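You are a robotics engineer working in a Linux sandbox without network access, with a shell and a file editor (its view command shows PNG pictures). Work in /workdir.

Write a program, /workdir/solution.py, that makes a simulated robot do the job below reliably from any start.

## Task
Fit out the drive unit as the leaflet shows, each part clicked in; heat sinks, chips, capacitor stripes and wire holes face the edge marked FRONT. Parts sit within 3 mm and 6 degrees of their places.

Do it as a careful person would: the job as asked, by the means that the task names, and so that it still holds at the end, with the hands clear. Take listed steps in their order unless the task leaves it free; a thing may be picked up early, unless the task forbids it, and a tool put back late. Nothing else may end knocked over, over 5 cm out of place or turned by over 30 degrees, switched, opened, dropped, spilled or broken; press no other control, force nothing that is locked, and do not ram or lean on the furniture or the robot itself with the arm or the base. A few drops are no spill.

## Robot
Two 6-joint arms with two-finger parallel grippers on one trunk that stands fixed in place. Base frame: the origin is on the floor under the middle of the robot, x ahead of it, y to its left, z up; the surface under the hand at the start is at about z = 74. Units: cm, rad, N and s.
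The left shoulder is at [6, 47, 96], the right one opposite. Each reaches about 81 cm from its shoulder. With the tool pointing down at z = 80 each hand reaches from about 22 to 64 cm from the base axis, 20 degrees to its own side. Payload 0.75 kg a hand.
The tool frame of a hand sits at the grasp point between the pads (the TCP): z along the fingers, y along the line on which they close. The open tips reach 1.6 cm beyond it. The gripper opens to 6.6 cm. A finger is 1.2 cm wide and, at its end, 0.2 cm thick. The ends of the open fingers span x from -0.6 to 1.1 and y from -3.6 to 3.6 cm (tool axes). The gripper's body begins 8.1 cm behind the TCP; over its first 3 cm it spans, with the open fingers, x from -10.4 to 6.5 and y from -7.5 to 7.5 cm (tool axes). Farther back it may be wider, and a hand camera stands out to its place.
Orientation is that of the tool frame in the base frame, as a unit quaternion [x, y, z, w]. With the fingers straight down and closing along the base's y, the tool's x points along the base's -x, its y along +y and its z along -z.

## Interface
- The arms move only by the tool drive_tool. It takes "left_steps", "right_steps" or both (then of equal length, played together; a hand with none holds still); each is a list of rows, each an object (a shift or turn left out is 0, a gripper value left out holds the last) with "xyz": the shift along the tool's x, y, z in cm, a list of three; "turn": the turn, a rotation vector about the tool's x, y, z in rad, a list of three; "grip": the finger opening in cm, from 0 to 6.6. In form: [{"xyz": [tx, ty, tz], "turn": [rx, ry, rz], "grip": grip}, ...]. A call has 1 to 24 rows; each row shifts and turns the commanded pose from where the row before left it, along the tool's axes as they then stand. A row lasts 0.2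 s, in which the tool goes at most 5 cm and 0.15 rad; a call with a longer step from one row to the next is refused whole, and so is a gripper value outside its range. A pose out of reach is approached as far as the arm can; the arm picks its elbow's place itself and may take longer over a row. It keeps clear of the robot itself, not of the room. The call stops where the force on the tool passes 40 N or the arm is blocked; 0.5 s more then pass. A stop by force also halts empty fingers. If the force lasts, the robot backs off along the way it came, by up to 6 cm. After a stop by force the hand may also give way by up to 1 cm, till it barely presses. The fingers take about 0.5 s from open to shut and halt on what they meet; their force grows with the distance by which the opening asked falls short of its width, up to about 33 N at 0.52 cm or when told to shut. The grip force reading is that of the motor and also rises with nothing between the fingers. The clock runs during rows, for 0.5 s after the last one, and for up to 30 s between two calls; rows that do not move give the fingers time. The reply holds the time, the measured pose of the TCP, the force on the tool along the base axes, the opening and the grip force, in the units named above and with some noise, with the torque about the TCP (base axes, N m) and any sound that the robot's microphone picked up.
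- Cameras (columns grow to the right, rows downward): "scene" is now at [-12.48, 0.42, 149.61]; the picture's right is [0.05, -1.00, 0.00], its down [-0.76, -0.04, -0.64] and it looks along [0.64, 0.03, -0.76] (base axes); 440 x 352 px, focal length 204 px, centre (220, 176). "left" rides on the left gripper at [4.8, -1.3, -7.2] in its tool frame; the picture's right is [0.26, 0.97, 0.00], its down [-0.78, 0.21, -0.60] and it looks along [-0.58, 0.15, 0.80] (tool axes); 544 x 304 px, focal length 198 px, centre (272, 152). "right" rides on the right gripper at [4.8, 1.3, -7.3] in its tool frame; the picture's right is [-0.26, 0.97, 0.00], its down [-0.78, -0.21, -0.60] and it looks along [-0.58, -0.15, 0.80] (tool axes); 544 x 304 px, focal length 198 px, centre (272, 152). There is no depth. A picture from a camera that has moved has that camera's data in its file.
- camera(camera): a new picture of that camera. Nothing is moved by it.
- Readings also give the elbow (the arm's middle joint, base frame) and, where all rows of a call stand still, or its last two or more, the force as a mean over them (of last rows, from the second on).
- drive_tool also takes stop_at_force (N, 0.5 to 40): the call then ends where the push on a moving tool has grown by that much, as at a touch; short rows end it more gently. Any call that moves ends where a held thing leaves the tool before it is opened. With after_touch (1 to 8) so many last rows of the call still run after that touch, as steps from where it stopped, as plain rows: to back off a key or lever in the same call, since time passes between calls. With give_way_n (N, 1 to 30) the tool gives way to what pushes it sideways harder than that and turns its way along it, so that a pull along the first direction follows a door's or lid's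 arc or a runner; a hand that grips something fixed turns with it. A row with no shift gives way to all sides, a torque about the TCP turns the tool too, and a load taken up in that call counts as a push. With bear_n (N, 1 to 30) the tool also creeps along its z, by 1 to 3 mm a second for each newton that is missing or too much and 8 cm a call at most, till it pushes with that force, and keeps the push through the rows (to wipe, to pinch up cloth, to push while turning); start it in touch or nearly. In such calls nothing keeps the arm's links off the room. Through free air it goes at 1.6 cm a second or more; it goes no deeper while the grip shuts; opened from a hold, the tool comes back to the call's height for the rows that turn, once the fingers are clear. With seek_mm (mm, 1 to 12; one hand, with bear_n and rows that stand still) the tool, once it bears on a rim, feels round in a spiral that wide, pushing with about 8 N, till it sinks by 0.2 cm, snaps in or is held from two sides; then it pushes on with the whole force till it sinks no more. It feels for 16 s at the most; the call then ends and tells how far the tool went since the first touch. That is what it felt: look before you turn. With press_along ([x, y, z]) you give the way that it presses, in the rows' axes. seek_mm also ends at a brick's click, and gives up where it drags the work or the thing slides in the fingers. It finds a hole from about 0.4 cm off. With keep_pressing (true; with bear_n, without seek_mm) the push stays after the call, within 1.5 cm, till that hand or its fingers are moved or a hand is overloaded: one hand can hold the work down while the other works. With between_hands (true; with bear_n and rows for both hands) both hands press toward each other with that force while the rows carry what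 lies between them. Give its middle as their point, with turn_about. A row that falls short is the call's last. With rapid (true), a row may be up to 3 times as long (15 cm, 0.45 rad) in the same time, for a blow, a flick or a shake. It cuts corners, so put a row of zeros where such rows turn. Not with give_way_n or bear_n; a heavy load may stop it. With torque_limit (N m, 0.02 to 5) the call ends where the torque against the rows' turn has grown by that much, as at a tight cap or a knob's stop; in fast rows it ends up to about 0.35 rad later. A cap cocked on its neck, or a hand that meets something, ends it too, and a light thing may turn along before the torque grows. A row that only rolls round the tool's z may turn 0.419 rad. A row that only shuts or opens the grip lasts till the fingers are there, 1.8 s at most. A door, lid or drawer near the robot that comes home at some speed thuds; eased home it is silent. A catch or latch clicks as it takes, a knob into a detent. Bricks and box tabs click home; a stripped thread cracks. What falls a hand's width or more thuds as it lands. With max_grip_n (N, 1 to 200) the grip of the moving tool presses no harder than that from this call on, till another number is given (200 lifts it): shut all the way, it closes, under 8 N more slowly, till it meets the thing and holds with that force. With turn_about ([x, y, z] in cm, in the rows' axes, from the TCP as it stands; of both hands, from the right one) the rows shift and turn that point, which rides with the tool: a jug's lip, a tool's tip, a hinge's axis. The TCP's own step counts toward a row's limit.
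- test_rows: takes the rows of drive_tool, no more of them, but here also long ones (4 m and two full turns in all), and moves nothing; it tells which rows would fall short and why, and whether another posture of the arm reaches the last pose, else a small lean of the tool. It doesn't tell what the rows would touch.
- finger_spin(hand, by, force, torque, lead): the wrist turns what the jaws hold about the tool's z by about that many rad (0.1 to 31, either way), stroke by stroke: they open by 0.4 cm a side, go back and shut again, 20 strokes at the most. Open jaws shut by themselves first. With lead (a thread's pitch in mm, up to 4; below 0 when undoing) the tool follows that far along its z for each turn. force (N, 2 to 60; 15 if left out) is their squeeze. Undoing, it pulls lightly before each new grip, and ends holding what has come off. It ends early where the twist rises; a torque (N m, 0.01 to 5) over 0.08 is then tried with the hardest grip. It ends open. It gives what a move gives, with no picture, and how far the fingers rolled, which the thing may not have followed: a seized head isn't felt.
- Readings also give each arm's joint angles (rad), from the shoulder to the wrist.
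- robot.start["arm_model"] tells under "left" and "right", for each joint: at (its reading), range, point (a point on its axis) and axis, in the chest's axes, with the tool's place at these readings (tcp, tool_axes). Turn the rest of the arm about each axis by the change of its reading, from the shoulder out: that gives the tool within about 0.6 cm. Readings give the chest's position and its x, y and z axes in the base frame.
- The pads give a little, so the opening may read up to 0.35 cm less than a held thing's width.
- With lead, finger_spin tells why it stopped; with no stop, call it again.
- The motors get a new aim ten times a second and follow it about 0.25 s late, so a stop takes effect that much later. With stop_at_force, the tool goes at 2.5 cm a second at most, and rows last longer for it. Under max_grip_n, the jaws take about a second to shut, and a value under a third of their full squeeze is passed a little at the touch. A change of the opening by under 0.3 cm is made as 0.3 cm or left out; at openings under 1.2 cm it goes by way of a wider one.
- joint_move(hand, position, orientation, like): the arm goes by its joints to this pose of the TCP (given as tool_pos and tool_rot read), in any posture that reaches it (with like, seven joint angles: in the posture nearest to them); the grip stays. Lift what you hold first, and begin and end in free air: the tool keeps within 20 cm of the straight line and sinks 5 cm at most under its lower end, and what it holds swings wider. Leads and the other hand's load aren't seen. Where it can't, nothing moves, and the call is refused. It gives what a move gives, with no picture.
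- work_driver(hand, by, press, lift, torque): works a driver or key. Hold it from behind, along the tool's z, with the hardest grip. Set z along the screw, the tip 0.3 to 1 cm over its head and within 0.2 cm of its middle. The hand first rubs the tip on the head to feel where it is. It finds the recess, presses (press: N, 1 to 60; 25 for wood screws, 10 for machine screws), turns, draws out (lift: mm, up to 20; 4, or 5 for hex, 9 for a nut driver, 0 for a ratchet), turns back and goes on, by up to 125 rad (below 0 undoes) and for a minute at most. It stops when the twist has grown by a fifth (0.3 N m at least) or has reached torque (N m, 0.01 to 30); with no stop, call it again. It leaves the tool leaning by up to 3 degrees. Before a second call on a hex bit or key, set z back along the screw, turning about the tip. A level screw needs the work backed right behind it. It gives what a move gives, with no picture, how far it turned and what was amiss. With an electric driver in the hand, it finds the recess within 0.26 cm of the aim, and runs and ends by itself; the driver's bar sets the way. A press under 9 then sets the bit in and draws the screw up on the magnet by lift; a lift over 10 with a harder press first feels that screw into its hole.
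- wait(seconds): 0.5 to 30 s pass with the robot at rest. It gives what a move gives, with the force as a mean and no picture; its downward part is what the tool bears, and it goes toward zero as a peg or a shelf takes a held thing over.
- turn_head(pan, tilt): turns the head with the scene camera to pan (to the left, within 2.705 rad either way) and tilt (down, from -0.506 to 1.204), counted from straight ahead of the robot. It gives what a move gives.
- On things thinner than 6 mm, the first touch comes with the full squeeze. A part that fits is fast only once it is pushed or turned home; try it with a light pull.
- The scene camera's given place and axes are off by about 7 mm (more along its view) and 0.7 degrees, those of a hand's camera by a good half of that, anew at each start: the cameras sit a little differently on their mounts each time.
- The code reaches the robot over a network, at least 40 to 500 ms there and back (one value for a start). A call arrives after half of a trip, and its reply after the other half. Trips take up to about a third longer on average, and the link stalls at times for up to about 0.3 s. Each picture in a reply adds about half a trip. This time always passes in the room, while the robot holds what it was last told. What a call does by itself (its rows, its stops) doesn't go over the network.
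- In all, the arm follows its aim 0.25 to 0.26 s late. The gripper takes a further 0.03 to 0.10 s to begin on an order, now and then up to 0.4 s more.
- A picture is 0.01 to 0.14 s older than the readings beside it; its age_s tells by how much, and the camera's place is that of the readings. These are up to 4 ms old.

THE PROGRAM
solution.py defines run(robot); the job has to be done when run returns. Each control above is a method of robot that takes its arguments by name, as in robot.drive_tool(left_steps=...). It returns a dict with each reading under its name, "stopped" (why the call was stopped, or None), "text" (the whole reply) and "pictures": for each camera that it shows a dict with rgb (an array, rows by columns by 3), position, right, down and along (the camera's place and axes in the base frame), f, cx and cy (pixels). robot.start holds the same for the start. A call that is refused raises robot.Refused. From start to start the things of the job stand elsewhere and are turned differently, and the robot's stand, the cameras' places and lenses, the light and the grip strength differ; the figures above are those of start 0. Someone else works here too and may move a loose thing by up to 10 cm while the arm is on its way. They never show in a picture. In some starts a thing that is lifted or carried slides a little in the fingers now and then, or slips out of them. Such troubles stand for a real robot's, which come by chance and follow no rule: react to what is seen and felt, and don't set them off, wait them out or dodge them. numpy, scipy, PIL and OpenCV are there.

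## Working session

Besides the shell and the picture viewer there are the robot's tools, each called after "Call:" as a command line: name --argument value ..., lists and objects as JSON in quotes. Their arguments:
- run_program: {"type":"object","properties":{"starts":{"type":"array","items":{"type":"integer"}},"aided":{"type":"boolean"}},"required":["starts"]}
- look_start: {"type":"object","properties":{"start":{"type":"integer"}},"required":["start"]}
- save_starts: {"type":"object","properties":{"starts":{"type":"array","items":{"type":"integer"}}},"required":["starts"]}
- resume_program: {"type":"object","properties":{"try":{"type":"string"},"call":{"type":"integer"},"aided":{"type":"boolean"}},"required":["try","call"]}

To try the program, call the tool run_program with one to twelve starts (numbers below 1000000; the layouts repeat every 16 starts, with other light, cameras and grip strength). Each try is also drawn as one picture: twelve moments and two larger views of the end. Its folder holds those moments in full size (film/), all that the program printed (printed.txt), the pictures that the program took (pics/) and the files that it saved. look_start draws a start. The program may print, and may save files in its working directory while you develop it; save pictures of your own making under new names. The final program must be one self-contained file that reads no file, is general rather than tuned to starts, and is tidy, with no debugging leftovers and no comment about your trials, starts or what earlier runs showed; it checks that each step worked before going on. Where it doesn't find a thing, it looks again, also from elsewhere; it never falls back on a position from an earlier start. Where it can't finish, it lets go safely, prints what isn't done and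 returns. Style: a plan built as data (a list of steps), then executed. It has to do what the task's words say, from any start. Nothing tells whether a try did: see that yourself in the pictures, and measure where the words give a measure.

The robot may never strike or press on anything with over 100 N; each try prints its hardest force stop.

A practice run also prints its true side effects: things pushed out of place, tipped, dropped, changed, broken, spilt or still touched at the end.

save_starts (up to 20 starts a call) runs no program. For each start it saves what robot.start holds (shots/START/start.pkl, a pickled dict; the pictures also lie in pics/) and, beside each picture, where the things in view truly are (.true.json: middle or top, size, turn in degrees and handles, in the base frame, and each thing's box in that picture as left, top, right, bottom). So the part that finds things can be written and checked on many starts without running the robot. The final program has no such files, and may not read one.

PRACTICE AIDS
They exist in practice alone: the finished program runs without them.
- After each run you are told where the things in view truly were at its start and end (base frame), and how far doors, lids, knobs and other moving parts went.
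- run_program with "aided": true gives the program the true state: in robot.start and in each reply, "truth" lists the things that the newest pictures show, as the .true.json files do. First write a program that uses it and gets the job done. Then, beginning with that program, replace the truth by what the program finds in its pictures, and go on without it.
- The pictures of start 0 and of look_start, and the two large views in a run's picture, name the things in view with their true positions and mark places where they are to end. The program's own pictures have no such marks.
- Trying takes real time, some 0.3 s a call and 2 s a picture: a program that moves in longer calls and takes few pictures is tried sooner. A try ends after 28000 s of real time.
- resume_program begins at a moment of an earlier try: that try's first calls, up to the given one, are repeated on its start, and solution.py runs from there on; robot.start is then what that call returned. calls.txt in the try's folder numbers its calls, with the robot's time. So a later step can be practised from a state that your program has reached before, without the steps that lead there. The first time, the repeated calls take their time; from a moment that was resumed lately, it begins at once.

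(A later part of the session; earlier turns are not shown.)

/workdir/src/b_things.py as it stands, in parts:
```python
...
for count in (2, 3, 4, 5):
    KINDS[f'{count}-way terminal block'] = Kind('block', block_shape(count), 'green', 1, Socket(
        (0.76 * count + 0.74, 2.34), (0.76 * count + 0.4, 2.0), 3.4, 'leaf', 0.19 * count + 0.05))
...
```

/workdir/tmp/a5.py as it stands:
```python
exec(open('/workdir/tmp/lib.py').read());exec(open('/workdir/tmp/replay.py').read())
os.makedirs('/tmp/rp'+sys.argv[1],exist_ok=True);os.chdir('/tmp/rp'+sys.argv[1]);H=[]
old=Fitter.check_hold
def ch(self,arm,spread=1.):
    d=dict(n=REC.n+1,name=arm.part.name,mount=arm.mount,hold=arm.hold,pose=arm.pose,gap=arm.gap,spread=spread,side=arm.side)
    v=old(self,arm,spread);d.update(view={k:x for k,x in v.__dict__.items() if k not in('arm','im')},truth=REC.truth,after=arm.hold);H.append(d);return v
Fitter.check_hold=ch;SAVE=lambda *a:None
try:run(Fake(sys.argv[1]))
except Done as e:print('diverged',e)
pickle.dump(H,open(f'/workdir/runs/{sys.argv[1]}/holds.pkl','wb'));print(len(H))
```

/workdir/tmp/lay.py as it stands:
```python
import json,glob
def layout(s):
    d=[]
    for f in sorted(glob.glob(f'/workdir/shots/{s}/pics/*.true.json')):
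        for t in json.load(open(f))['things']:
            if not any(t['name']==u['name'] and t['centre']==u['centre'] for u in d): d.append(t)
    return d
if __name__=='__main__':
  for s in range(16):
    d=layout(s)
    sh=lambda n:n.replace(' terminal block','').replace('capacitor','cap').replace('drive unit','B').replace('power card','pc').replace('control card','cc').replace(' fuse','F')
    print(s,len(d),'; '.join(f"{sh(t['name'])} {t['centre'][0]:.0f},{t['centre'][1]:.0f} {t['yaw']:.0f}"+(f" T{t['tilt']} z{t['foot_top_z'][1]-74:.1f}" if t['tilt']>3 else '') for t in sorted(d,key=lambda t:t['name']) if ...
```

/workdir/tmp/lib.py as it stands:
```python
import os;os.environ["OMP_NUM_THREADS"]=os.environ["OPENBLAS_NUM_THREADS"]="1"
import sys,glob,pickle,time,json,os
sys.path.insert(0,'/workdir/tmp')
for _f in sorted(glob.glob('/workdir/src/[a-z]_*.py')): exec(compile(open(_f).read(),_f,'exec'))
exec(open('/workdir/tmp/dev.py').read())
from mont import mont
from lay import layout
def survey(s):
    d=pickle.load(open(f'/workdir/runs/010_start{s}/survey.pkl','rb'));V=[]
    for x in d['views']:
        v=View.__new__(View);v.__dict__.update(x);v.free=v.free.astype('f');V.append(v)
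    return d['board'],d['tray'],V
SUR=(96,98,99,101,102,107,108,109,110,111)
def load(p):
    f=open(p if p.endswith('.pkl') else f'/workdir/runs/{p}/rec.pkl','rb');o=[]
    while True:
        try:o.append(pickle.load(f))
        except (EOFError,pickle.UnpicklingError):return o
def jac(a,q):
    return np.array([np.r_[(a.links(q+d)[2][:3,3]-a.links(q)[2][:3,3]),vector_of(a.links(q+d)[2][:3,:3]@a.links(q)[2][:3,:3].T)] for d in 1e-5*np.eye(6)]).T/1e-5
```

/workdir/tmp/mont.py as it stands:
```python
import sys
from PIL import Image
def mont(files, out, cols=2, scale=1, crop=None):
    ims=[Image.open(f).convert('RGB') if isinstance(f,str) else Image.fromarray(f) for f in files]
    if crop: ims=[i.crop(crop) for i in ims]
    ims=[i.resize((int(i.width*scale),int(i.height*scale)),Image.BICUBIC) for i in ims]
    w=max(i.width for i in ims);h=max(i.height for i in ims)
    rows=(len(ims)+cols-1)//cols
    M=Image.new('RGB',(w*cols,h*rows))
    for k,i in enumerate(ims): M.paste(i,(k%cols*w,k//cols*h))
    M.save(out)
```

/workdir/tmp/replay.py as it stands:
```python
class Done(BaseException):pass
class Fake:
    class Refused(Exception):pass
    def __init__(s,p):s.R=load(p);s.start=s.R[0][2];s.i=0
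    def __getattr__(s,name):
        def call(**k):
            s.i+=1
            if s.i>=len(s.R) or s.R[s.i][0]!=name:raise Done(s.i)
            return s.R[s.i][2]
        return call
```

```bash
cd /workdir; grep -h -E 'SEEN|SETBACK|  over' runs/014_start*/log.txt | sed 's/array//g; s/terminal //' | cut -c1-170
```

```text
66 101   over [ 0.01  0.09  1.57  0.14 -0.04  0.56]
76 110   SEEN power card True [ 0.01 -0.04 -0.11  1.11  0.04  0.25] lean 1.99 [('true', ([-0.08, -0.76,  0.  ]), 0.0, 2)]
182 254   over [-0.04 -0.01  1.48  0.2  -0.02  0.09]
192 262   SEEN power card True [-0.    0.03 -0.11  0.43  0.71  0.51] lean 1.12 [('true', ([-0.07, -0.71,  0.  ]), 1.0, 1)]
208 289   over [ 0.04 -0.08  1.26  0.01  0.18  0.17]
217 297   SEEN power card True [ 0.03  0.03 -0.02  0.16  0.77 -0.07] lean 6.4 [('true', ([ 0.05, -0.66,  0.1 ]), 0.0, 1)]
260 368   over [-0.01 -0.11  1.42  0.27 -0.13 -0.23]
272 379   SEEN control card True [ 0.46  0.17  0.26  0.88 -7.39 -1.92] lean 21.88 [('true', ([-0.03, -0.32,  0.  ]), -1.0, 0)]
290 409   over [-0.05  0.08  1.85  0.09 -0.02  0.06]
300 418   SEEN relay True [-0.03 -0.01  0.14 -1.92  0.44  0.33] lean 0.95 [('true', ([-0.01, -0.22,  0.  ]), 0.0, 0)]
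320 447   over [-0.04  0.01  1.61 -0.2   0.05  0.21]
332 458   SEEN relay False [ 0.    0.02  0.65 -1.54  0.02  0.32] lean 0.82 [('true', ([-0.  , -0.17,  0.6 ]), 0.0, 0)]
333 461 SETBACK the relay did not click in
339 466   over [ 0.03 -0.09  1.7   0.11 -0.08  0.42]
350 476   SEEN relay True [ 0.01 -0.11  0.1  -3.48  0.09  0.31] lean 0.92 [('true', ([-0.  , -0.17,  0.  ]), 0.0, 1)]
369 511   over [ 0.01  0.04  1.99  0.45  0.47 -0.25]
381 522   SEEN relay True [-0.02  0.05  0.15  2.38  0.88 -0.23] lean 13.73 [('true', ([ 0.  , -0.22,  0.1 ]), 0.0, 1)]
401 552   over [ 0.03 -0.05  1.28 -0.03 -0.05 -0.28]
411 561   SEEN capacitor True [0.05 0.05 0.02 0.5  0.56 0.25] lean 15.43 [('true', ([ 0.02, -0.23,  0.1 ]), 0.0, 1)]
449 618   over [ 0.02  0.01  1.14 -0.14 -0.13 -0.07]
462 630   SEEN capacitor False [ 0.06  0.18  0.54 -0.86  0.21  0.27] lean 27.1 [('true', ([ 0.03, -0.14,  0.7 ]), 1.0, 7)]
463 633 SETBACK the capacitor did not click in
469 638   over [ 0.05  0.02  1.32 -0.05  0.01 -0.08]
483 651   SEEN capacitor False [ 0.    0.13  0.56 -1.31  0.24  1.01] lean 28.49 [('true', ([-0.07, -0.23,  0.8 ]), 2.0, 7)]
484 653 SETBACK the capacitor did not click in
492 661   over [ 0.1   0.    1.53 -0.07  0.08  0.17]
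507 674   SEEN capacitor False [ 0.07  0.22 -0.01  2.92 -1.76  0.23] lean 29.79 [('true', ([-0.07, -0.23,  0.1 ]), 1.0, 0)]
508 677 SETBACK stopped in row 7 (right hand): the arm was blocked; the commanded pose is now the measured one
522 696   over [-4.1  -3.26  0.34 -0.4   0.23  0.03]
533 706   SEEN capacitor False [-0.03  0.14  0.69  4.39 -6.36  0.01] lean 21.62 [('true', ([-0.06, -0.03,  0.1 ]), 1.0, 0)]
534 709 SETBACK stopped in row 7 (right hand): the force on the tool passed its limit at 40 N (the readings are from after the stop); the commanded pose is now the measur
275 616   over [-0.01  0.04  1.46 -0.14  0.1  -0.09]
285 629   SEEN power card True [-0.02 -0.04 -0.12 -0.25  0.31 -0.12] lean 1.08 [('true', ([ 0.01, -0.62,  0.1 ]), 0.0, 1)]
545 1147   over [-0.07  0.    1.31  0.14  0.15  0.46]
556 1161   SEEN power card False [-0.   -0.    0.51  1.12  0.05  0.29] lean 1.05 [('true', ([ 0.01, -0.74,  0.6 ]), 0.0, 1)]
557 1165 SETBACK the power card did not click in
566 1177   over [ 0.06 -0.04  1.16  0.02  0.09  0.05]
576 1190   SEEN power card False [-0.43 -0.16  0.77 -0.32  2.48  0.35] lean 1.37 [('true', ([-0.39, -0.73,  0.9 ]), 0.0, 3)]
577 1193 SETBACK the power card did not click in
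583 1201   over [-0.06  0.02  1.19  0.21  0.33  0.05]
592 1213   SEEN power card True [-0.03  0.01 -0.05 -0.04  0.9  -0.05] lean 0.72 [('true', ([ 0.01, -0.64,  0.1 ]), 0.0, 1)]
606 1240   over [ 0.05  0.01  1.55  0.05 -0.33  0.21]
616 1253   SEEN power card True [-0.03  0.11 -0.05  0.86  0.55  0.21] lean 14.73 [('true', ([ 0.01, -0.66,  0.1 ]), 0.0, 1)]
632 1284   over [-0.04  0.01  1.53  0.08  0.07  0.09]
645 1301   SEEN control card True [ 0.1   0.07 -0.4   0.75  0.9  -0.07] lean 30.69 [('true', ([-0.08, -0.27,  0.1 ]), 1.0, 1)]
666 1343   over [-0.04 -0.1   1.81 -0.01 -0.12  0.32]
676 1355   SEEN relay True [-0.05  0.24 -0.03  4.92  0.81  0.52] lean 0.81 [('true', ([-0.07, -0.21,  0.  ]), 1.0, 1)]
694 1393   over [0.03 0.11 1.81 0.34 0.05 0.07]
706 1408   SEEN relay True [-0.05  0.19 -0.02  3.14  0.4   0.1 ] lean 0.57 [('true', ([-0.07, -0.19,  0.  ]), 0.0, 0)]
738 1473   over [-0.14 -0.03  1.96 -0.11  0.42  0.21]
748 1485   SEEN relay False [ 0.49 -0.3   1.36 -0.97 -0.93 -0.38] lean 1.3 [('true', ([ 0.43, -0.38,  1.4 ]), 0.0, 1)]
749 1489 SETBACK the relay did not click in
755 1498   over [-0.02 -0.11  1.74  0.01 -0.1   0.08]
766 1512   SEEN relay True [ 0.03  0.18 -0.1   1.72  0.17 -0.14] lean 0.45 [('true', ([-0.06, -0.17,  0.  ]), 0.0, 1)]
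781 1544   over [ 0.07  0.02  1.34 -0.44 -0.47  0.22]
791 1556   SEEN capacitor True [ 0.01  0.13 -0.05  0.78 -1.04 -0.19] lean 0.81 [('true', ([-0.06, -0.28,  0.1 ]), -1.0, 0)]
807 1587   over [ 0.11 -0.01  1.31 -0.43 -0.43  0.09]
817 1599   SEEN capacitor True [ 0.14 -0.03  0.03 -0.68 -1.72 -0.08] lean 0.55 [('true', ([-0.06, -0.28,  0.1 ]), 0.0, 0)]
839 1638   over [ 0.08 -0.07  1.12 -0.43  0.23  0.6 ]
848 1649   SEEN choke True [ 0.04 -0.    0.11 -0.25 -0.12  0.79] lean 0.07 [('true', ([-0.05, -0.28,  0.1 ]), 1.0, 0)]
866 1684   over [-0.09 -0.02  1.14  0.14  0.2  -0.21]
874 1694   SEEN choke True [ 0.02 -0.01  0.06 -0.26 -1.15  0.28] lean 7.62 [('true', ([-0.05, -0.28,  0.1 ]), 0.0, 0)]
897 1750 SETBACK the right hand does not make out the blue fuse
915 1788   over [ 0.   -0.03  1.75  0.1   0.2  -0.1 ]
928 1805   SEEN blue fuse True [-0.18 -0.01 -0.2  -0.25  1.4   0.36] lean 9.04 [('true', ([-0.05, -0.21,  0.05]), 0.0, 0)]
951 1860 SETBACK stopped in row 3 (left hand): the force on the tool passed its limit at 40 N (the readings are from after the stop) (hand on the other arm); the commande
952 1862 SETBACK stopped in row 5 (left hand): the force on the tool passed its limit at 40 N (the readings are from after the stop) (hand on the other arm); the commande
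956 1875 SETBACK the red fuse left the fingers
994 1948 SETBACK the right hand does not make out the red fuse
```

```bash
cd /workdir && wc -l src/*.py tmp/dev.py tmp/lib.py && ls runs | tail -30
```

```text
   104 src/a_geom.py
    74 src/b_shapes.py
   173 src/b_things.py
   239 src/c_vision.py
   131 src/d_arm.py
   159 src/e_room.py
   221 src/e_scan.py
   184 src/f_body.py
   229 src/g_eyes.py
   217 src/h_plan.py
   201 src/i_work.py
    43 tmp/dev.py
    20 tmp/lib.py
  1995 total
004_start7
005_start1
005_start12
005_start15
005_start5
006_start13
006_start7
007_start23
007_start7
008_start7
009_start15
009_start7
010_start100
010_start101
010_start102
010_start105
010_start107
010_start108
010_start109
010_start110
010_start111
010_start96
010_start98
010_start99
011_start1
011_start12
012_start1
013_start1
014_start1
014_start7
```

```bash
cd /workdir && cat src/i_work.py
```

```text
# ---------------------------------------------------------------- doing the work

TRIES = 9


def centred(kind, hold, grip):
    """A part's pose in the hand once the pads have squared it up and brought it to their middle."""
    line = hold[:3, :3] @ grip.poses[:3, 1]
    if kind.sort in ('capacitor', 'choke') and abs(grip.poses[2, 1]) < 0.5:
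        line = Y - hold[1, 2] * hold[:3, 2]
    axis = carry(grip.poses, TIP - 0.5 * Z)
    point = carry(hold, axis)
    return pose_of(point * (1, 0, 1), rot_of(np.cross(line, Y))) @ pose_of(-point) @ hold


class Fitter:
    """Carries out the steps of the plan."""

    def __init__(self, robot):
        self.robot, self.room = robot, Room()
        self.body = Body(robot, self.room)
        self.eyes = Eyes(self.body)
        self.lost = []

    def go(self, arm, pose, grip=None):
        """Travels to a pose, with the other arm out of the way."""
        self.body.park(self.body.other(arm))
        self.body.travel(arm, pose, grip)

    def take(self, arm, part, pose, grip):
        """Shuts the fingers on a part that is at a pose; tells whether they have it."""
        self.body.grip(arm, 0)
        LOG('  shut', arm.gap, grip.widths, dstep(inverse(grip.poses), inverse(arm.pose) @ pose))  #D
        if arm.gap < max(0.08, 0.6 * grip.widths - 0.6):
            return False
        arm.part, arm.hold, arm.width = part, centred(part.kind, inverse(arm.pose) @ pose, grip), arm.gap
        return True

    def let_go(self, arm, away, spare=0.8):
        """Opens the fingers a little and draws the hand back to a pose."""
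        self.body.grip(arm, opening(arm.gap, spare + 0.1))
        arm.part = None
        self.body.glide(arm, away)

    def check_hold(self, arm, spread=1.0):
        """Looks at the part in a hand, follows it if it has slid and raises if it is gone."""
        view, part = self.eyes.view(arm), arm.part
        pose = inverse(arm.mount) @ arm.hold
        about = adjoint(pose_of(0.5 * Z - TIP) @ arm.hold)
        firm, loose = (about.T @ np.diag(np.array(spreads) ** -2.0) @ about for spreads in (
            spread * np.array([0.1, 0.04, 0.1, 0.01, 0.02, 0.01]), (0.5, 0.1, 0.5, 0.03, 0.2, 0.03)))
        fit = Fit(view, part.shape, pose, (2, 2, 2, 1, 1), firm)
        starts = [pose] + [stepped(pose, np.linalg.solve(about, (0, 0, 0, 0, turn, 0))) for turn in (-0.15, 0.15)]
        starts.append(slide(view, part.shape, pose, 2, 24)[1])
        slid = max((Fit(view, part.shape, start, (4, 4, 2, 2, 2), loose, pose) for start in starts), key=Fit.evidence)
        slid = Fit(view, part.shape, slid.pose, (2, 1, 1), loose, pose)
        LOG('  hold', arm.gap, 'firm', fit.match, round(fit.evidence()), dstep(pose, fit.pose), 'loose', slid.match, round(slid.evidence()), dstep(pose, slid.pose))  #D
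        if slid.evidence() > 1.1 * max(fit.evidence(), 0) + 50:
            LOG('  SLID')  #D
            fit = slid
        view.im = overlay(view, part.shape, fit.pose); SAVE('hold', view.im)  #D
        if arm.gap < 0.08:
            self.lost.append(carry(arm.pose, TIP) * (1, 1, 0) + (TABLE + 1.5) * Z)
            arm.part = None
            raise Setback(f'the {part.name} left the fingers')
        if fit.match > 0.3:
            arm.hold = arm.mount @ fit.pose
        return view

    def pick(self, part, arm, grip, skew):
        body, planned = self.body, part
        self.go(arm, backed_off(part.turned(skew) @ grip.poses), opening(grip.widths, 3.5))
        part = self.eyes.read(self.eyes.view(arm), planned)
        if not part or not part.like(planned, 0.15, 1) or norm(part.middle - planned.middle) > 1.2:
            self.lost.append(planned.middle)
            raise Setback(f'the {planned.name} does not lie as it did')
        pose = min(part.turned(skew) @ twins_of(part.kind), key=lambda twin: apart(twin, planned.turned(skew))[1])
        goal = pose @ grip.poses
        spares = np.array([1.6, 1.3, 1.0, 0.7]) + 3 * abs(skew)
        boxes = [box for box in self.room.boxes(part) if box is not BENCH]
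        room = clearance(boxes, placed(backed_off(goal, 0.3), hand_balls(arm.side, opening(grip.widths, spares))))
        gap = opening(grip.widths, spares[np.argmax(np.minimum(room, 0.5) + spares / 5 * (room > 0.2))])
        body.glide(arm, backed_off(goal, 2.6), grip=gap)
        self.body.settle(arm, backed_off(goal, 2.3), within=(0.15, 0.15, 0.6), moves=2)
        self.body.settle(arm, goal)
        if not self.take(arm, part, pose, grip):
            body.grip(arm, gap)
            raise Setback(f'the fingers missed the {part.name}')
        self.room.parts.remove(part)
        body.glide(arm, shifted(arm.pose, LIFT * Z))
        self.check_hold(arm, 1 + 20 * abs(skew))

    def set_down(self, arm, pose):
        self.go(arm, shifted(pose @ inverse(arm.hold), LIFT * Z))
        self.check_hold(arm, 0.3)
        part, goal = arm.part, pose @ inverse(arm.hold)
        self.body.glide(arm, shifted(goal, 0.6 * Z))
        self.body.settle(arm, shifted(goal, -0.1 * Z), arm.hold[:3, 3], (1, 1, 0.2), 2)
        self.let_go(arm, backed_off(goal), 1.4)
        self.eyes.read(self.eyes.view(arm))
        self.lost.append(carry(pose, part.shape.middle))

    def hand_over(self, giver, pose, grip):
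        body, taker = self.body, self.body.other(giver)
        self.go(giver, pose @ inverse(giver.hold))
        self.check_hold(giver, 0.3)
        part, pose = giver.part, giver.pose @ giver.hold
        body.travel(taker, pose @ grip.poses @ pose_of(-BACK_OFF * Z), opening(grip.widths, 3.0))
        for spread, back in ((0.5, 2.0), (0.15, 0)):
            view = self.eyes.view(taker)
            expected = inverse(view.pose) @ pose
            start = slide(view, part.shape, expected, 2, 30 * spread)[1]
            fit = Fit(view, part.shape, start, (2, 2, 1, 1, 1), belief(np.eye(3), spread, 0.04 * spread), expected)
            LOG('  offered', fit.match, dstep(expected, fit.pose)); SAVE('offer', overlay(view, part.shape, fit.pose))  #D
            if fit.match < 0.35:
                body.glide(taker, pose @ grip.poses @ pose_of(-BACK_OFF * Z))
                raise Setback(f'the {taker.name} hand does not make out the {part.name}')
            pose = view.pose @ fit.pose
            body.glide(taker, pose @ grip.poses @ pose_of(-back * Z), grip=opening(grip.widths, 1.3))
            self.body.settle(taker, pose @ grip.poses @ pose_of(-back * Z), within=np.full(3, 0.12 + 0.1 * back), moves=4)
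        if not self.take(taker, part, pose, grip):
            self.let_go(taker, taker.pose @ pose_of(-BACK_OFF * Z), grip.widths + 1.2)
            raise Setback(f'the {taker.name} hand missed the {part.name}')
        self.let_go(giver, giver.pose @ pose_of(-BACK_OFF * Z), 1.2)
        body.park(giver)
        self.check_hold(taker)

    def insert(self, arm, step, seat):
        body, kind = self.body, KINDS[step.part]
        rim = kind.socket.top - FLOOR
        self.go(arm, shifted(self.room.board @ seat @ inverse(arm.hold), LIFT * Z))
        board = None
        for height, within in ((1.5, 0.3), (0.55, 0.12)):
            view = self.check_hold(arm, 0.3)
            seen = self.eyes.sight_board(view)
            SAVE('hold', overlay(view, board_shape(self.room.filled), view.fit.pose, im=view.im, col=(255, 255, 0)))  #D
            board = self.room.board if seen is None else seen
            self.body.settle(arm, shifted(board @ seat @ inverse(arm.hold), (rim + height) * Z), arm.hold[:3, 3], (within, within, 0.3))
        LOG('  over', dstep(board @ seat, arm.pose @ arm.hold))  #D
        clicked = body.press(arm, arm.hold[:3, 3], (board @ seat)[:3, 3], 24)
        LOG('  pressed', clicked, dstep(board @ seat, arm.pose @ arm.hold), arm.gap)  #D
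        view = self.check_hold(arm); seen = self.eyes.sight_board(view); SAVE('hold', overlay(view, board_shape(self.room.filled), view.fit.pose, im=view.im, col=(255, 255, 0)))  #D
        LOG('  SEEN', step.part, clicked, dstep(view.fit.pose @ seat, inverse(arm.mount) @ arm.hold), 'lean', np.arccos(-arm.pose[2, 2]) / DEG, truly(step))  #D
        if not clicked:
            body.glide(arm, shifted(arm.pose, LIFT * Z))
            raise Setback(f'the {step.part} did not click in')
        self.room.filled += (step,)
        self.let_go(arm, backed_off(arm.pose))

    def advance(self, step, whim):
        """Does the next thing that brings a step nearer to its end."""
        arm = next((arm for arm in self.body.arms if arm.part), None)
        if not arm:
            lost, self.lost = self.lost, []
            self.eyes.search(lost)
            parts = [part for part in self.room.parts if part.name == step.part]
            if not parts:
                raise Setback(f'no {step.part} is in sight')
            return self.pick(*Planner(self.body, step, whim).best_pick(parts))
        move = Planner(self.body, step, whim).best_move(arm, Grips(inverse(arm.hold), arm.gap + 0.1, 0))
        if not move:
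            raise Setback('STUCK')
        if move[0] == 'seat':
            return self.insert(arm, step, *move[1:])
        return (self.set_down if move[0] == 'rest' else self.hand_over)(arm, *move[1:])

    def fit(self, step):
        setbacks = 0
        for _ in range(4 * TRIES):
            try:
                self.advance(step, 0.5 * setbacks)
            except Setback as setback:
                print(f'{step.part}: {setback}')
                LOG('SETBACK', setback)  #D
                setbacks += 1
                self.rise()
            if step in self.room.filled or setbacks == TRIES:
                break

    def rise(self):
        for arm in self.body.arms:
            height = carry(arm.pose, TIP)[2]
            if height < TABLE + 7:
                with suppress(Setback):
                    self.body.glide(arm, backed_off(arm.pose, TABLE + 9 - height))


def run(robot):
    robot = record(robot)  #D
    fitter = Fitter(robot)
    fitter.eyes.get_bearings()
    for step in PLAN:
        LOG('STEP', step, 'cpu', time.process_time())  #D
        fitter.fit(step)
        if any(arm.part for arm in fitter.body.arms):
            break
    for arm in fitter.body.arms:
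        fitter.body.park(arm, OPEN)
    left = [step.part for step in PLAN if step not in fitter.room.filled]
    print('Not fitted: ' + ', '.join(left) if left else 'All parts are clicked in.')
    LOG('END', left, 'cpu', time.process_time())  #D
```

```bash
cd /workdir && cat src/f_body.py src/g_eyes.py
```

```text
# ---------------------------------------------------------------- moving


class Setback(Exception):
    """Something did not go as meant; the step is taken up again from what is seen then."""


def eased(length):
    """Fractions of a way that is this many full rows long, starting and ending gently."""
    for count in itertools.count(1):
        speeds = np.minimum(np.minimum(np.arange(1, count + 1), np.arange(count, 0, -1)) / 3, 1)
        if speeds.sum() >= length:
            return np.cumsum(speeds) / speeds.sum()


class Body:
    """The two arms and their moves."""

    def __init__(self, robot, room):
        self.robot, self.room = robot, room
        self.arms = [Arm(name, robot.start) for name in ('left', 'right')]
        self.chance = np.random.default_rng(0)

    def other(self, arm):
        return self.arms[arm is self.arms[0]]

    def note(self, reply):
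        for arm in self.arms:
            arm.note(reply)
        return reply

    def drive(self, arm, aims, grip=None, **options):
        """Plays commanded poses, one to a row."""
        for first in range(0, len(aims), 24):
            poses = [arm.aim, *aims[first:first + 24]]
            steps = [step_between(a, b).tolist() for a, b in zip(poses, poses[1:])]
            rows = [dict(xyz=step[:3], turn=step[3:]) for step in steps]
            if grip is not None and first == 0:
                rows[0]['grip'] = float(grip)
            reply = self.note(self.robot.drive_tool(**{f'{arm.name}_steps': rows}, **options))
            arm.aim = poses[-1]
            for change in np.diff(arm.angles(np.array(poses)), axis=0):
                arm.strain = np.clip(arm.strain + change, -PLAY, PLAY)
            if reply['stopped']:
                arm.aim, arm.strain = arm.reading, np.zeros(6)
                if not options:
                    raise Setback(reply['stopped'])
                break
        return reply

    def grip(self, arm, gap, rows=1):
        return self.drive(arm, [arm.aim] * rows, gap)

    def line(self, start, end, speed):
        step = step_between(start, end)
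        return [stepped(start, step * t) for t in eased(max(norm(step[:3]) / speed, norm(step[3:]) / 0.1))]

    def swing(self, arm, way):
        """Commanded poses along a way through joint angles."""
        aims = []
        for a, b in zip(way, way[1:]):
            samples = arm.counted(np.linspace(a, b, 9))
            length = 8 * max(max(d / 4.6, r / 0.142) for d, r in map(apart, samples, samples[1:]))
            aims += list(arm.counted(a + eased(length)[:, None] * (b - a)))
        return aims

    def room_for(self, arm, joints, gap, boxes):
        """For each set of joint angles the gaps to the known things, to what may lie about and to the other arm."""
        other, balls = self.other(arm), arm_balls(arm, joints, gap)
        others = arm_balls(other, other.joints, other.gap)
        return np.stack([clearance(boxes, balls), clearance([CLUTTER], balls), gap_between(balls, others)], -1)

    def way_to(self, arm, start, goal, gap):
        """Joint angles to pass through so that the arm stays clear."""
        boxes = self.room.boxes()
        ends = np.minimum(self.room_for(arm, np.array([start, goal]), gap, boxes), 2.8)

        def shortfall(way):
            joints = np.vstack([np.linspace(a, b, 2 + int(np.abs(b - a) @ (30, 30, 20, 10, 10, 5))) for a, b in zip(way, way[1:])])
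            places = arm.links(joints)[2][:, :3, 3]
            wanted = np.minimum(ends + 0.25 * cdist(places, places[[0, -1]])[..., None] - 0.3, 2.8).min(1)
            return (wanted - self.room_for(arm, joints, gap, boxes)).max()

        def raised(joints, by, fold):
            return np.clip(joints + (0, -by - fold, 1.6 * fold, 0, by - 0.6 * fold, 0), LOWEST, HIGHEST)

        ways = [[start, goal]]
        for by, fold in ((0.1, 0), (0.1, 0.2), (0.22, 0), (0.22, 0.35), (0.35, 0.6)):
            a, b = raised(start, by, fold), raised(goal, by, fold)
            ways += [[start, b, goal], [start, a, goal], [start, a, b, goal]]
        for _ in range(25):
            a, b = (raised(j + self.chance.normal(0, 0.2, 6), *self.chance.uniform(0, 0.4, 2)) for j in (start, goal))
            ways.append([start, a, b, goal])
        tried = []
        for way in ways:
            tried.append(shortfall(way))
            if tried[-1] <= 0:
                break
        if min(tried) > 1.5:
            raise Setback(f'no clear way for the {arm.name} arm')
        return ways[np.argmin(tried)]

    def travel(self, arm, pose, grip=None):
        """Goes through free air to a pose, roughly."""
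        start, goal = arm.angles(arm.aim) + arm.errors[:6], arm.joints_for(pose)
        if slack(goal) < -0.1:
            raise Setback(f'out of reach for the {arm.name} arm')
        way = self.way_to(arm, start, goal, arm.gap if grip is None else grip)
        self.drive(arm, self.swing(arm, way), grip)

    def glide(self, arm, pose, speed=1.5, grip=None):
        """Goes straight to a pose, commanding each soft joint as far ahead as it will trail."""
        poses = [arm.reading] + self.line(arm.reading, arm.counted(arm.joints_for(pose)), speed)
        joints = arm.angles(np.array(poses))
        lead, strain, aims = arm.angles(arm.aim) - joints[0] - arm.strain, arm.strain, []
        for before, after in zip(joints, joints[1:]):
            change = after - before
            strain = np.clip(strain + np.where(np.abs(change) > 0.001, 12 * change, 0), -PLAY, PLAY)
            aims += [before + lead + strain] * (not aims) + [after + lead + strain]
        return self.drive(arm, list(arm.links(np.array(aims))[2]), grip)

    def nudge(self, arm, change):
        """Turns joints a little, taking up their play first."""
        strain = np.clip(arm.strain + 8 * change, -PLAY, PLAY)
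        return self.turn(arm, change + (strain - arm.strain) * (1, 0.75, 0, 1, 1, 1))

    def turn(self, arm, change, rows=1):
        joints = arm.angles(arm.aim) + np.linspace(0, change, rows + 1)[1:]
        return self.drive(arm, list(arm.links(joints)[2]))

    def settle(self, arm, pose, point=TIP, within=(0.1, 0.1, 0.12), moves=5):
        """Brings a point of the hand to where it would be at a pose."""
        for _ in range(moves):
            miss = carry(pose, point) - carry(arm.pose, point)
            LOG('  settle', miss, dstep(arm.pose, pose)[3:])  #D
            if norm(miss / (0.4, 0.4, 0.9)) > 1 or apart(arm.pose, pose)[1] > 2 * DEG:
                self.glide(arm, pose, 1.0)
            elif norm(miss[:2] / within[:2]) > 1 or abs(miss[2]) > within[2]:
                self.nudge(arm, arm.change_for(point, miss if abs(miss[2]) > within[2] else miss[:2]))
            else:
                break

    def press(self, arm, foot, goal, force):
        """Lowers the foot of a held part to a place and pushes straight down; tells whether it clicked."""
        lead = arm.angles(arm.aim) - arm.angles(arm.reading) - arm.strain
        sink, push = arm.change_for(foot, -Z), -arm.slopes(foot)[2] / STIFFNESS
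        spring = sink[1] / push[1]
        load, share, owed, clicked = 0.0, 0.8, -arm.strain * (0, 0, 1, 0, 0, 0), False
        while load < force and not clicked and carry(arm.pose, foot)[2] > goal[2] - 0.8:
            before, step = carry(arm.pose, foot), 0.3 if load < 6 else 0.45
            aside = arm.change_for(foot, (goal - before)[:2] * (load < 3))
            play = np.clip(arm.strain + 8 * aside, -PLAY, PLAY) - arm.strain
            reply = self.turn(arm, aside + play * (1, 0, 0, 0, 0, 0) + owed + step * (share * sink + (1 - share) * spring * push), 2)
            sunk, clicked = before[2] - carry(arm.pose, foot)[2], 'snap' in reply['text']
            owed = (sunk - step * share) * (sink - spring * push)
            load, share = max(0.0, load + (step - sunk) * spring), np.clip(sunk / step, 0.2, 0.8)
            LOG('  press', carry(arm.pose, foot) - goal, 'load', load, reply[arm.name + '_contact_force'])  #D
        self.turn(arm, arm.angles(arm.reading) + lead - arm.angles(arm.aim), 3)
        arm.strain = np.zeros(6)
        return clicked

    def viewpoint(self, arm, place, distance=10.0, unlike=()):
        """A clear pose from which the arm's camera sees a place, not along the given lines of sight; or None."""
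        away = place - arm.shoulder
        tilts, spins = (a.ravel() * DEG for a in np.meshgrid(np.arange(-15, 76, 15), np.arange(0, 360, 20)))
        rots = rot_z(np.arctan2(away[1], away[0])) @ turns(1, -tilts) @ turns(2, spins) @ DOWN
        poses = poses_of(place - rots @ (0.9 - 0.08 * distance, 0, distance), rots)
        joints = arm.joints_for(poses)
        costs = 3 * tilts ** 2 + 0.4 * np.abs(joints - arm.joints).max(1)
        sights = place - (poses @ arm.mount)[:, :3, 3]
        for sight in unlike:
            costs += 25 * (sights @ sight / norm(sights, axis=1) / norm(sight) - 0.88).clip(0)
        boxes = self.room.boxes()
        for i in np.argsort(costs):
            if slack(joints[i]) > 0 and self.room_for(arm, joints[i], arm.gap, boxes).min() > 2.4:
                return poses[i]
        return None

    def park(self, arm, grip=None):
        pose = pose_of((33, 46 * arm.side, 97), DOWN)
        if apart(arm.pose, pose)[0] > 5:
            self.travel(arm, pose, grip)


# ---------------------------------------------------------------- looking

# How far a hand's true pose strays from its calibrated one.
STRAY = np.diag(np.repeat((0.06, 0.25 * DEG), 3) ** 2)


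class Eyes:
    """Takes pictures, and learns the place of the board and the errors of the arms from them."""

    def __init__(self, body):
        self.body, self.robot, self.room = body, body.robot, body.room
        self.state = np.zeros(33)
        self.doubt = np.diag(np.r_[ARM_SPREADS, ARM_SPREADS, 0, 0, 0] ** 2)
        self.scene, self.hints = None, []

    def view(self, arm):
        view = View(self.robot.camera(camera=arm.name)['pictures'][arm.name])
        view.arm, view.reading = arm, arm.reading
        return self.set_up(view)

    def set_up(self, view):
        arm = view.arm
        view.pose = arm.truly(view.reading) @ arm.mount
        view.free = 1 - grow(arm.fingers(view), 2)
        return view.without(self.outline(view, self.body.other(arm)))

    def outline(self, view, arm):
        """The pixels that an arm covers in a view from elsewhere."""
        camera = inverse(view.pose)
        faces, near = view.draw(carry(camera @ arm.pose, finger_quads(arm.gap)))
        if arm.part:
            faces = near > view.draw(carry(camera @ arm.pose @ arm.hold, arm.part.shape.quads))[1]
        mask = grow((faces > 0).astype('f'), 3)
        for *middle, radius in placed(camera, np.vstack([placed(arm.pose, hand_balls(arm.side, 0, BODY)), link_balls(arm, arm.joints)])):
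            if middle[2] > radius:
                cv2.circle(mask, view.pixels(np.array(middle)).astype(int).tolist(), int(view.f * radius / middle[2]), 1, -1)
        return mask

    def adopt(self, state):
        self.state = state
        self.body.arms[0].errors, self.body.arms[1].errors = state[:15], state[15:30]
        self.room.board = pose_of((*state[30:32], TABLE), rot_z(state[32]))

    def put_board(self, pose):
        self.adopt(np.r_[self.state[:30], pose[:2, 3], np.arctan2(pose[1, 0], pose[0, 0])])
        self.doubt[30:] = self.doubt[:, 30:] = 0
        self.doubt[30:, 30:] = np.diag((1.5, 1.5, 0.04)) ** 2

    def board_from(self, view, state):
        errors = state[:15] if view.arm.side > 0 else state[15:30]
        return inverse(view.arm.truly(view.reading, errors) @ view.arm.mount) @ pose_of((*state[30:32], TABLE), rot_z(state[32]))

    def linearised(self, view, state):
        pose = self.board_from(view, state)
        slopes = np.array([step_between(pose, self.board_from(view, state + d)) for d in 1e-4 * np.eye(33)]).T / 1e-4
        lever = adjoint(inverse(view.arm.mount @ pose))
        return pose, slopes, slopes @ self.doubt @ slopes.T + lever @ STRAY @ lever.T

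    def sight_board(self, view):
        """The board's pose as this view has it, or None; what is learnt goes into the calibration."""
        shape, arm, clear = board_shape(self.room.filled), view.arm, view
        if arm.part:
            clear = view.without(view.draw(carry(inverse(arm.mount) @ arm.hold, arm.part.shape.quads))[0] > 0)
        self.doubt[30:, 30:] += np.diag((0.02, 0.02, 0.001)) ** 2
        expected, slopes, doubt = self.linearised(view, self.state)
        prior, pose = np.linalg.inv(doubt), expected
        if np.trace(doubt[:3, :3]) > 0.2:
            pose = slide(clear, shape, pose, 4, 45, (-0.06, 0, 0.06))[1]
        fit = Fit(clear, shape, pose, (4, 4, 2, 2, 1, 1), prior, expected)
        miss = step_between(expected, fit.pose)
        LOG('  board', fit.match, miss @ prior @ miss, dstep(expected, fit.pose)); view.fit = fit  #D
        if fit.match < 0.45 or miss @ prior @ miss > 60:
            return None
        state = self.state
        for _ in range(2):
            expected, slopes, doubt = self.linearised(view, state)
            miss = step_between(expected, fit.pose) + slopes @ (state - self.state)
            state = self.state + self.doubt @ slopes.T @ np.linalg.solve(doubt, miss)
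        noise = np.linalg.inv(fit.info + 1e-3 * np.eye(6))
        self.doubt -= self.doubt @ slopes.T @ np.linalg.solve(doubt + noise, slopes @ self.doubt)
        self.adopt(state)
        view.pose = view.arm.truly(view.reading) @ view.arm.mount
        return view.pose @ fit.pose

    def overview(self):
        """The scene camera's picture, with the arms out of the way."""
        for arm in self.body.arms:
            self.body.park(arm)
        view = View(self.robot.camera(camera='scene')['pictures']['scene'])
        view.pose = view.pose if self.scene is None else self.scene
        for arm in self.body.arms:
            view = view.without(self.outline(view, arm))
        return Scan(view, self.room)

    def find_board(self):
        """The board's pose as the scene camera has it; the head turns if it is not in sight."""
        for pan, tilt in ((0, 0.9), (0.35, 0.95), (-0.35, 0.95), (0, 0.9)):
            scan = self.overview()
            pose = scan.slab(board_shape(self.room.filled), ('pcb', 'leaf'), PCB, 1)
            if pose is not None:
                self.put_board(pose)
                return scan, pose
            self.body.note(self.robot.turn_head(pan=pan, tilt=tilt))
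            self.scene = None
        raise Setback('the drive unit is not in sight')

    def calibrate(self, arm):
        """Looks at the board from several sides; tells whether it was seen."""
        away = self.room.board[:3, 3] - arm.shoulder
        heading, reach = rot_z(np.arctan2(away[1], away[0])), min(norm(away[:2]), 56)
        views = [self.view(arm)]
        for spin, tilt, short, height in ((0, 10, 0, 92), (70, 0, 3, 86), (-70, 15, 2, 87)):
            rot = heading @ rot_y(-tilt * DEG) @ rot_z(spin * DEG) @ DOWN
            for back in range(short, 30, 3):
                pose = pose_of(arm.shoulder * (1, 1, 0) + heading @ (reach - back, 0, height), rot)
                if self.body.room_for(arm, arm.joints_for(pose), OPEN, self.room.boxes()).min() > 2.9:
                    break
            self.body.travel(arm, pose, OPEN)
            views.append(self.view(arm))
        arm.find_mount(views)
        seen = [self.sight_board(self.set_up(view)) is not None for view in views[1:]]
        self.body.park(arm)
        return sum(seen) > 1

    def get_bearings(self):
        """Finds board, leaflet and tray, and calibrates the arms and the scene camera on the board."""
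        for arm in self.body.arms:
            scan, board = self.find_board()
            self.room.leaflet = scan.leaflet()
            if not self.calibrate(arm):
                raise Setback(f'the {arm.name} camera does not make out the drive unit')
        camera = scan.view.pose[:3, 3]
        a, b = (carry(pose, PCB * Z) - camera for pose in (board, self.room.board))
        self.scene = scan.view.pose = pose_of(camera, rot_of(np.cross(a, b) / norm(a) / norm(b)) @ scan.view.pose[:3, :3])
        self.room.leaflet, self.room.tray = scan.leaflet(), scan.slab(TRAY, ('black',), 1.3, 2)

    def sight_tray(self, view):
        fit = Fit(view, TRAY, inverse(view.pose) @ self.room.tray, (4, 4, 2, 2), belief(np.eye(3), (0.5, 0.5, 0.2), 0.012))
        LOG('  tray', fit.match, dstep(self.room.tray, view.pose @ fit.pose))  #D
        if fit.match > 0.5:
            self.room.tray = level(view.pose @ fit.pose)

    def read(self, view, wanted=None):
        """Brings the list of loose parts up to date with a view; gives the wanted part as it now lies, or None."""
        room, scan, camera = self.room, Scan(view, self.room), view.pose[:3, 3]
        if wanted:
            room.parts.remove(wanted)
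            scan.expect()
            pixel = view.pixels(carry(inverse(view.pose), wanted.middle))
            old = wanted  #D
            wanted = scan.recognise({rival.name for rival in wanted.rivals}, pixel, wanted)
            LOG('  wanted', wanted and (wanted.name, round(wanted.match, 2), round(wanted.gain, 1), dstep(old.pose, wanted.pose), len(wanted.rivals)))  #D
            room.parts += [wanted] if wanted else []
        scan.expect()
        for part in list(room.parts):
            if part is not wanted and scan.lacks(part):
                LOG('  gone', part.name, part.middle)  #D
                room.parts.remove(part)
        for blob in scan.blobs():
            sight = blob.place - camera
            if self.known(blob.place) or norm(sight) > 45:
                continue
            if blob.whole and norm(sight) < 24 and sight[2] < -0.65 * norm(sight):
                part = scan.recognise(blob.names, blob.pixel)
                LOG('  blob', blob.place, part and (part.name, part.middle, 'up', part.pose[2, :3], round(part.match, 2), round(part.gain, 1), len(part.rivals)))  #D
                if part and not self.known(part.middle):
                    room.parts.append(part)
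                    scan.expect()
                    continue
            self.hints.append((norm(sight), blob.place))
        SAVE('read', overlay(view, room.shape(), inverse(view.pose)))  #D
        return wanted

    def known(self, place):
        """Whether a known part, loose or fitted, lies at a place."""
        room = self.room
        things = [(part.shape, part.pose) for part in room.parts]
        things += [(KINDS[step.part].shape, room.board @ seat_of(step)) for step in room.filled]
        return any(distances(box_of(pose, shape.low, shape.high), place) < 0.4 for shape, pose in things)

    def missing(self):
        there = [part.name for part in self.room.parts + [arm.part for arm in self.body.arms if arm.part]]
        return Counter(step.part for step in PLAN if step not in self.room.filled) - Counter(there)

    def look_at(self, place, unlike=()):
        """A near view of a place by a free hand, or None."""
        body = self.body
        for distance, arm in itertools.product((10, 15, 20), sorted(body.arms, key=lambda arm: -arm.side * place[1])):
            pose = None if arm.part else body.viewpoint(arm, place, distance, unlike)
            if pose is not None:
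                body.travel(arm, pose, OPEN)
                return self.view(arm)
        return None

    def places(self, first):
        """Where to look for missing parts, the likeliest places first."""
        def hinted(within):
            while self.hints and min(self.hints, key=lambda hint: hint[0])[0] < within:
                yield self.hints.pop(int(np.argmin([hint[0] for hint in self.hints])))[1]

        yield from first
        yield from itertools.islice(hinted(28), 3)
        spots = [blob.place for blob in self.overview().blobs(afar=True)]
        on_board = [place for place in spots if self.room.heights(place[None])[0] > TABLE + 2]
        yield from sorted((place for place in spots if self.room.heights(place[None])[0] <= TABLE + 2), key=lambda place: -place[1])
        yield from itertools.islice(hinted(45), 60)
        yield from on_board
        for y, x in itertools.product(range(45, -46, -15), (27, 42, 57, 72)):
            yield np.array([x, y, TABLE + 1.5])
            yield from itertools.islice(hinted(28), 6)

    def search(self, first=()):
        """Looks round until every part that is still to be fitted is known."""
        looks = []
        for place in self.places(first) if self.missing() else ():
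            sights = [sight for spot, sight in looks if norm(spot - place) < 3]
            if len(sights) < 2 and not self.known(place):
                LOG(' look at', place, len(sights))  #D
                view = self.look_at(place, sights)
                if view:
                    looks.append((place, (place - view.pose[:3, 3]) / norm(place - view.pose[:3, 3])))
                    if self.room.tray is not None and norm(place - self.room.tray[:3, 3]) < 14:
                        self.sight_tray(view)
                    self.read(view)
            if not self.missing():
                break
        self.hints = []
```

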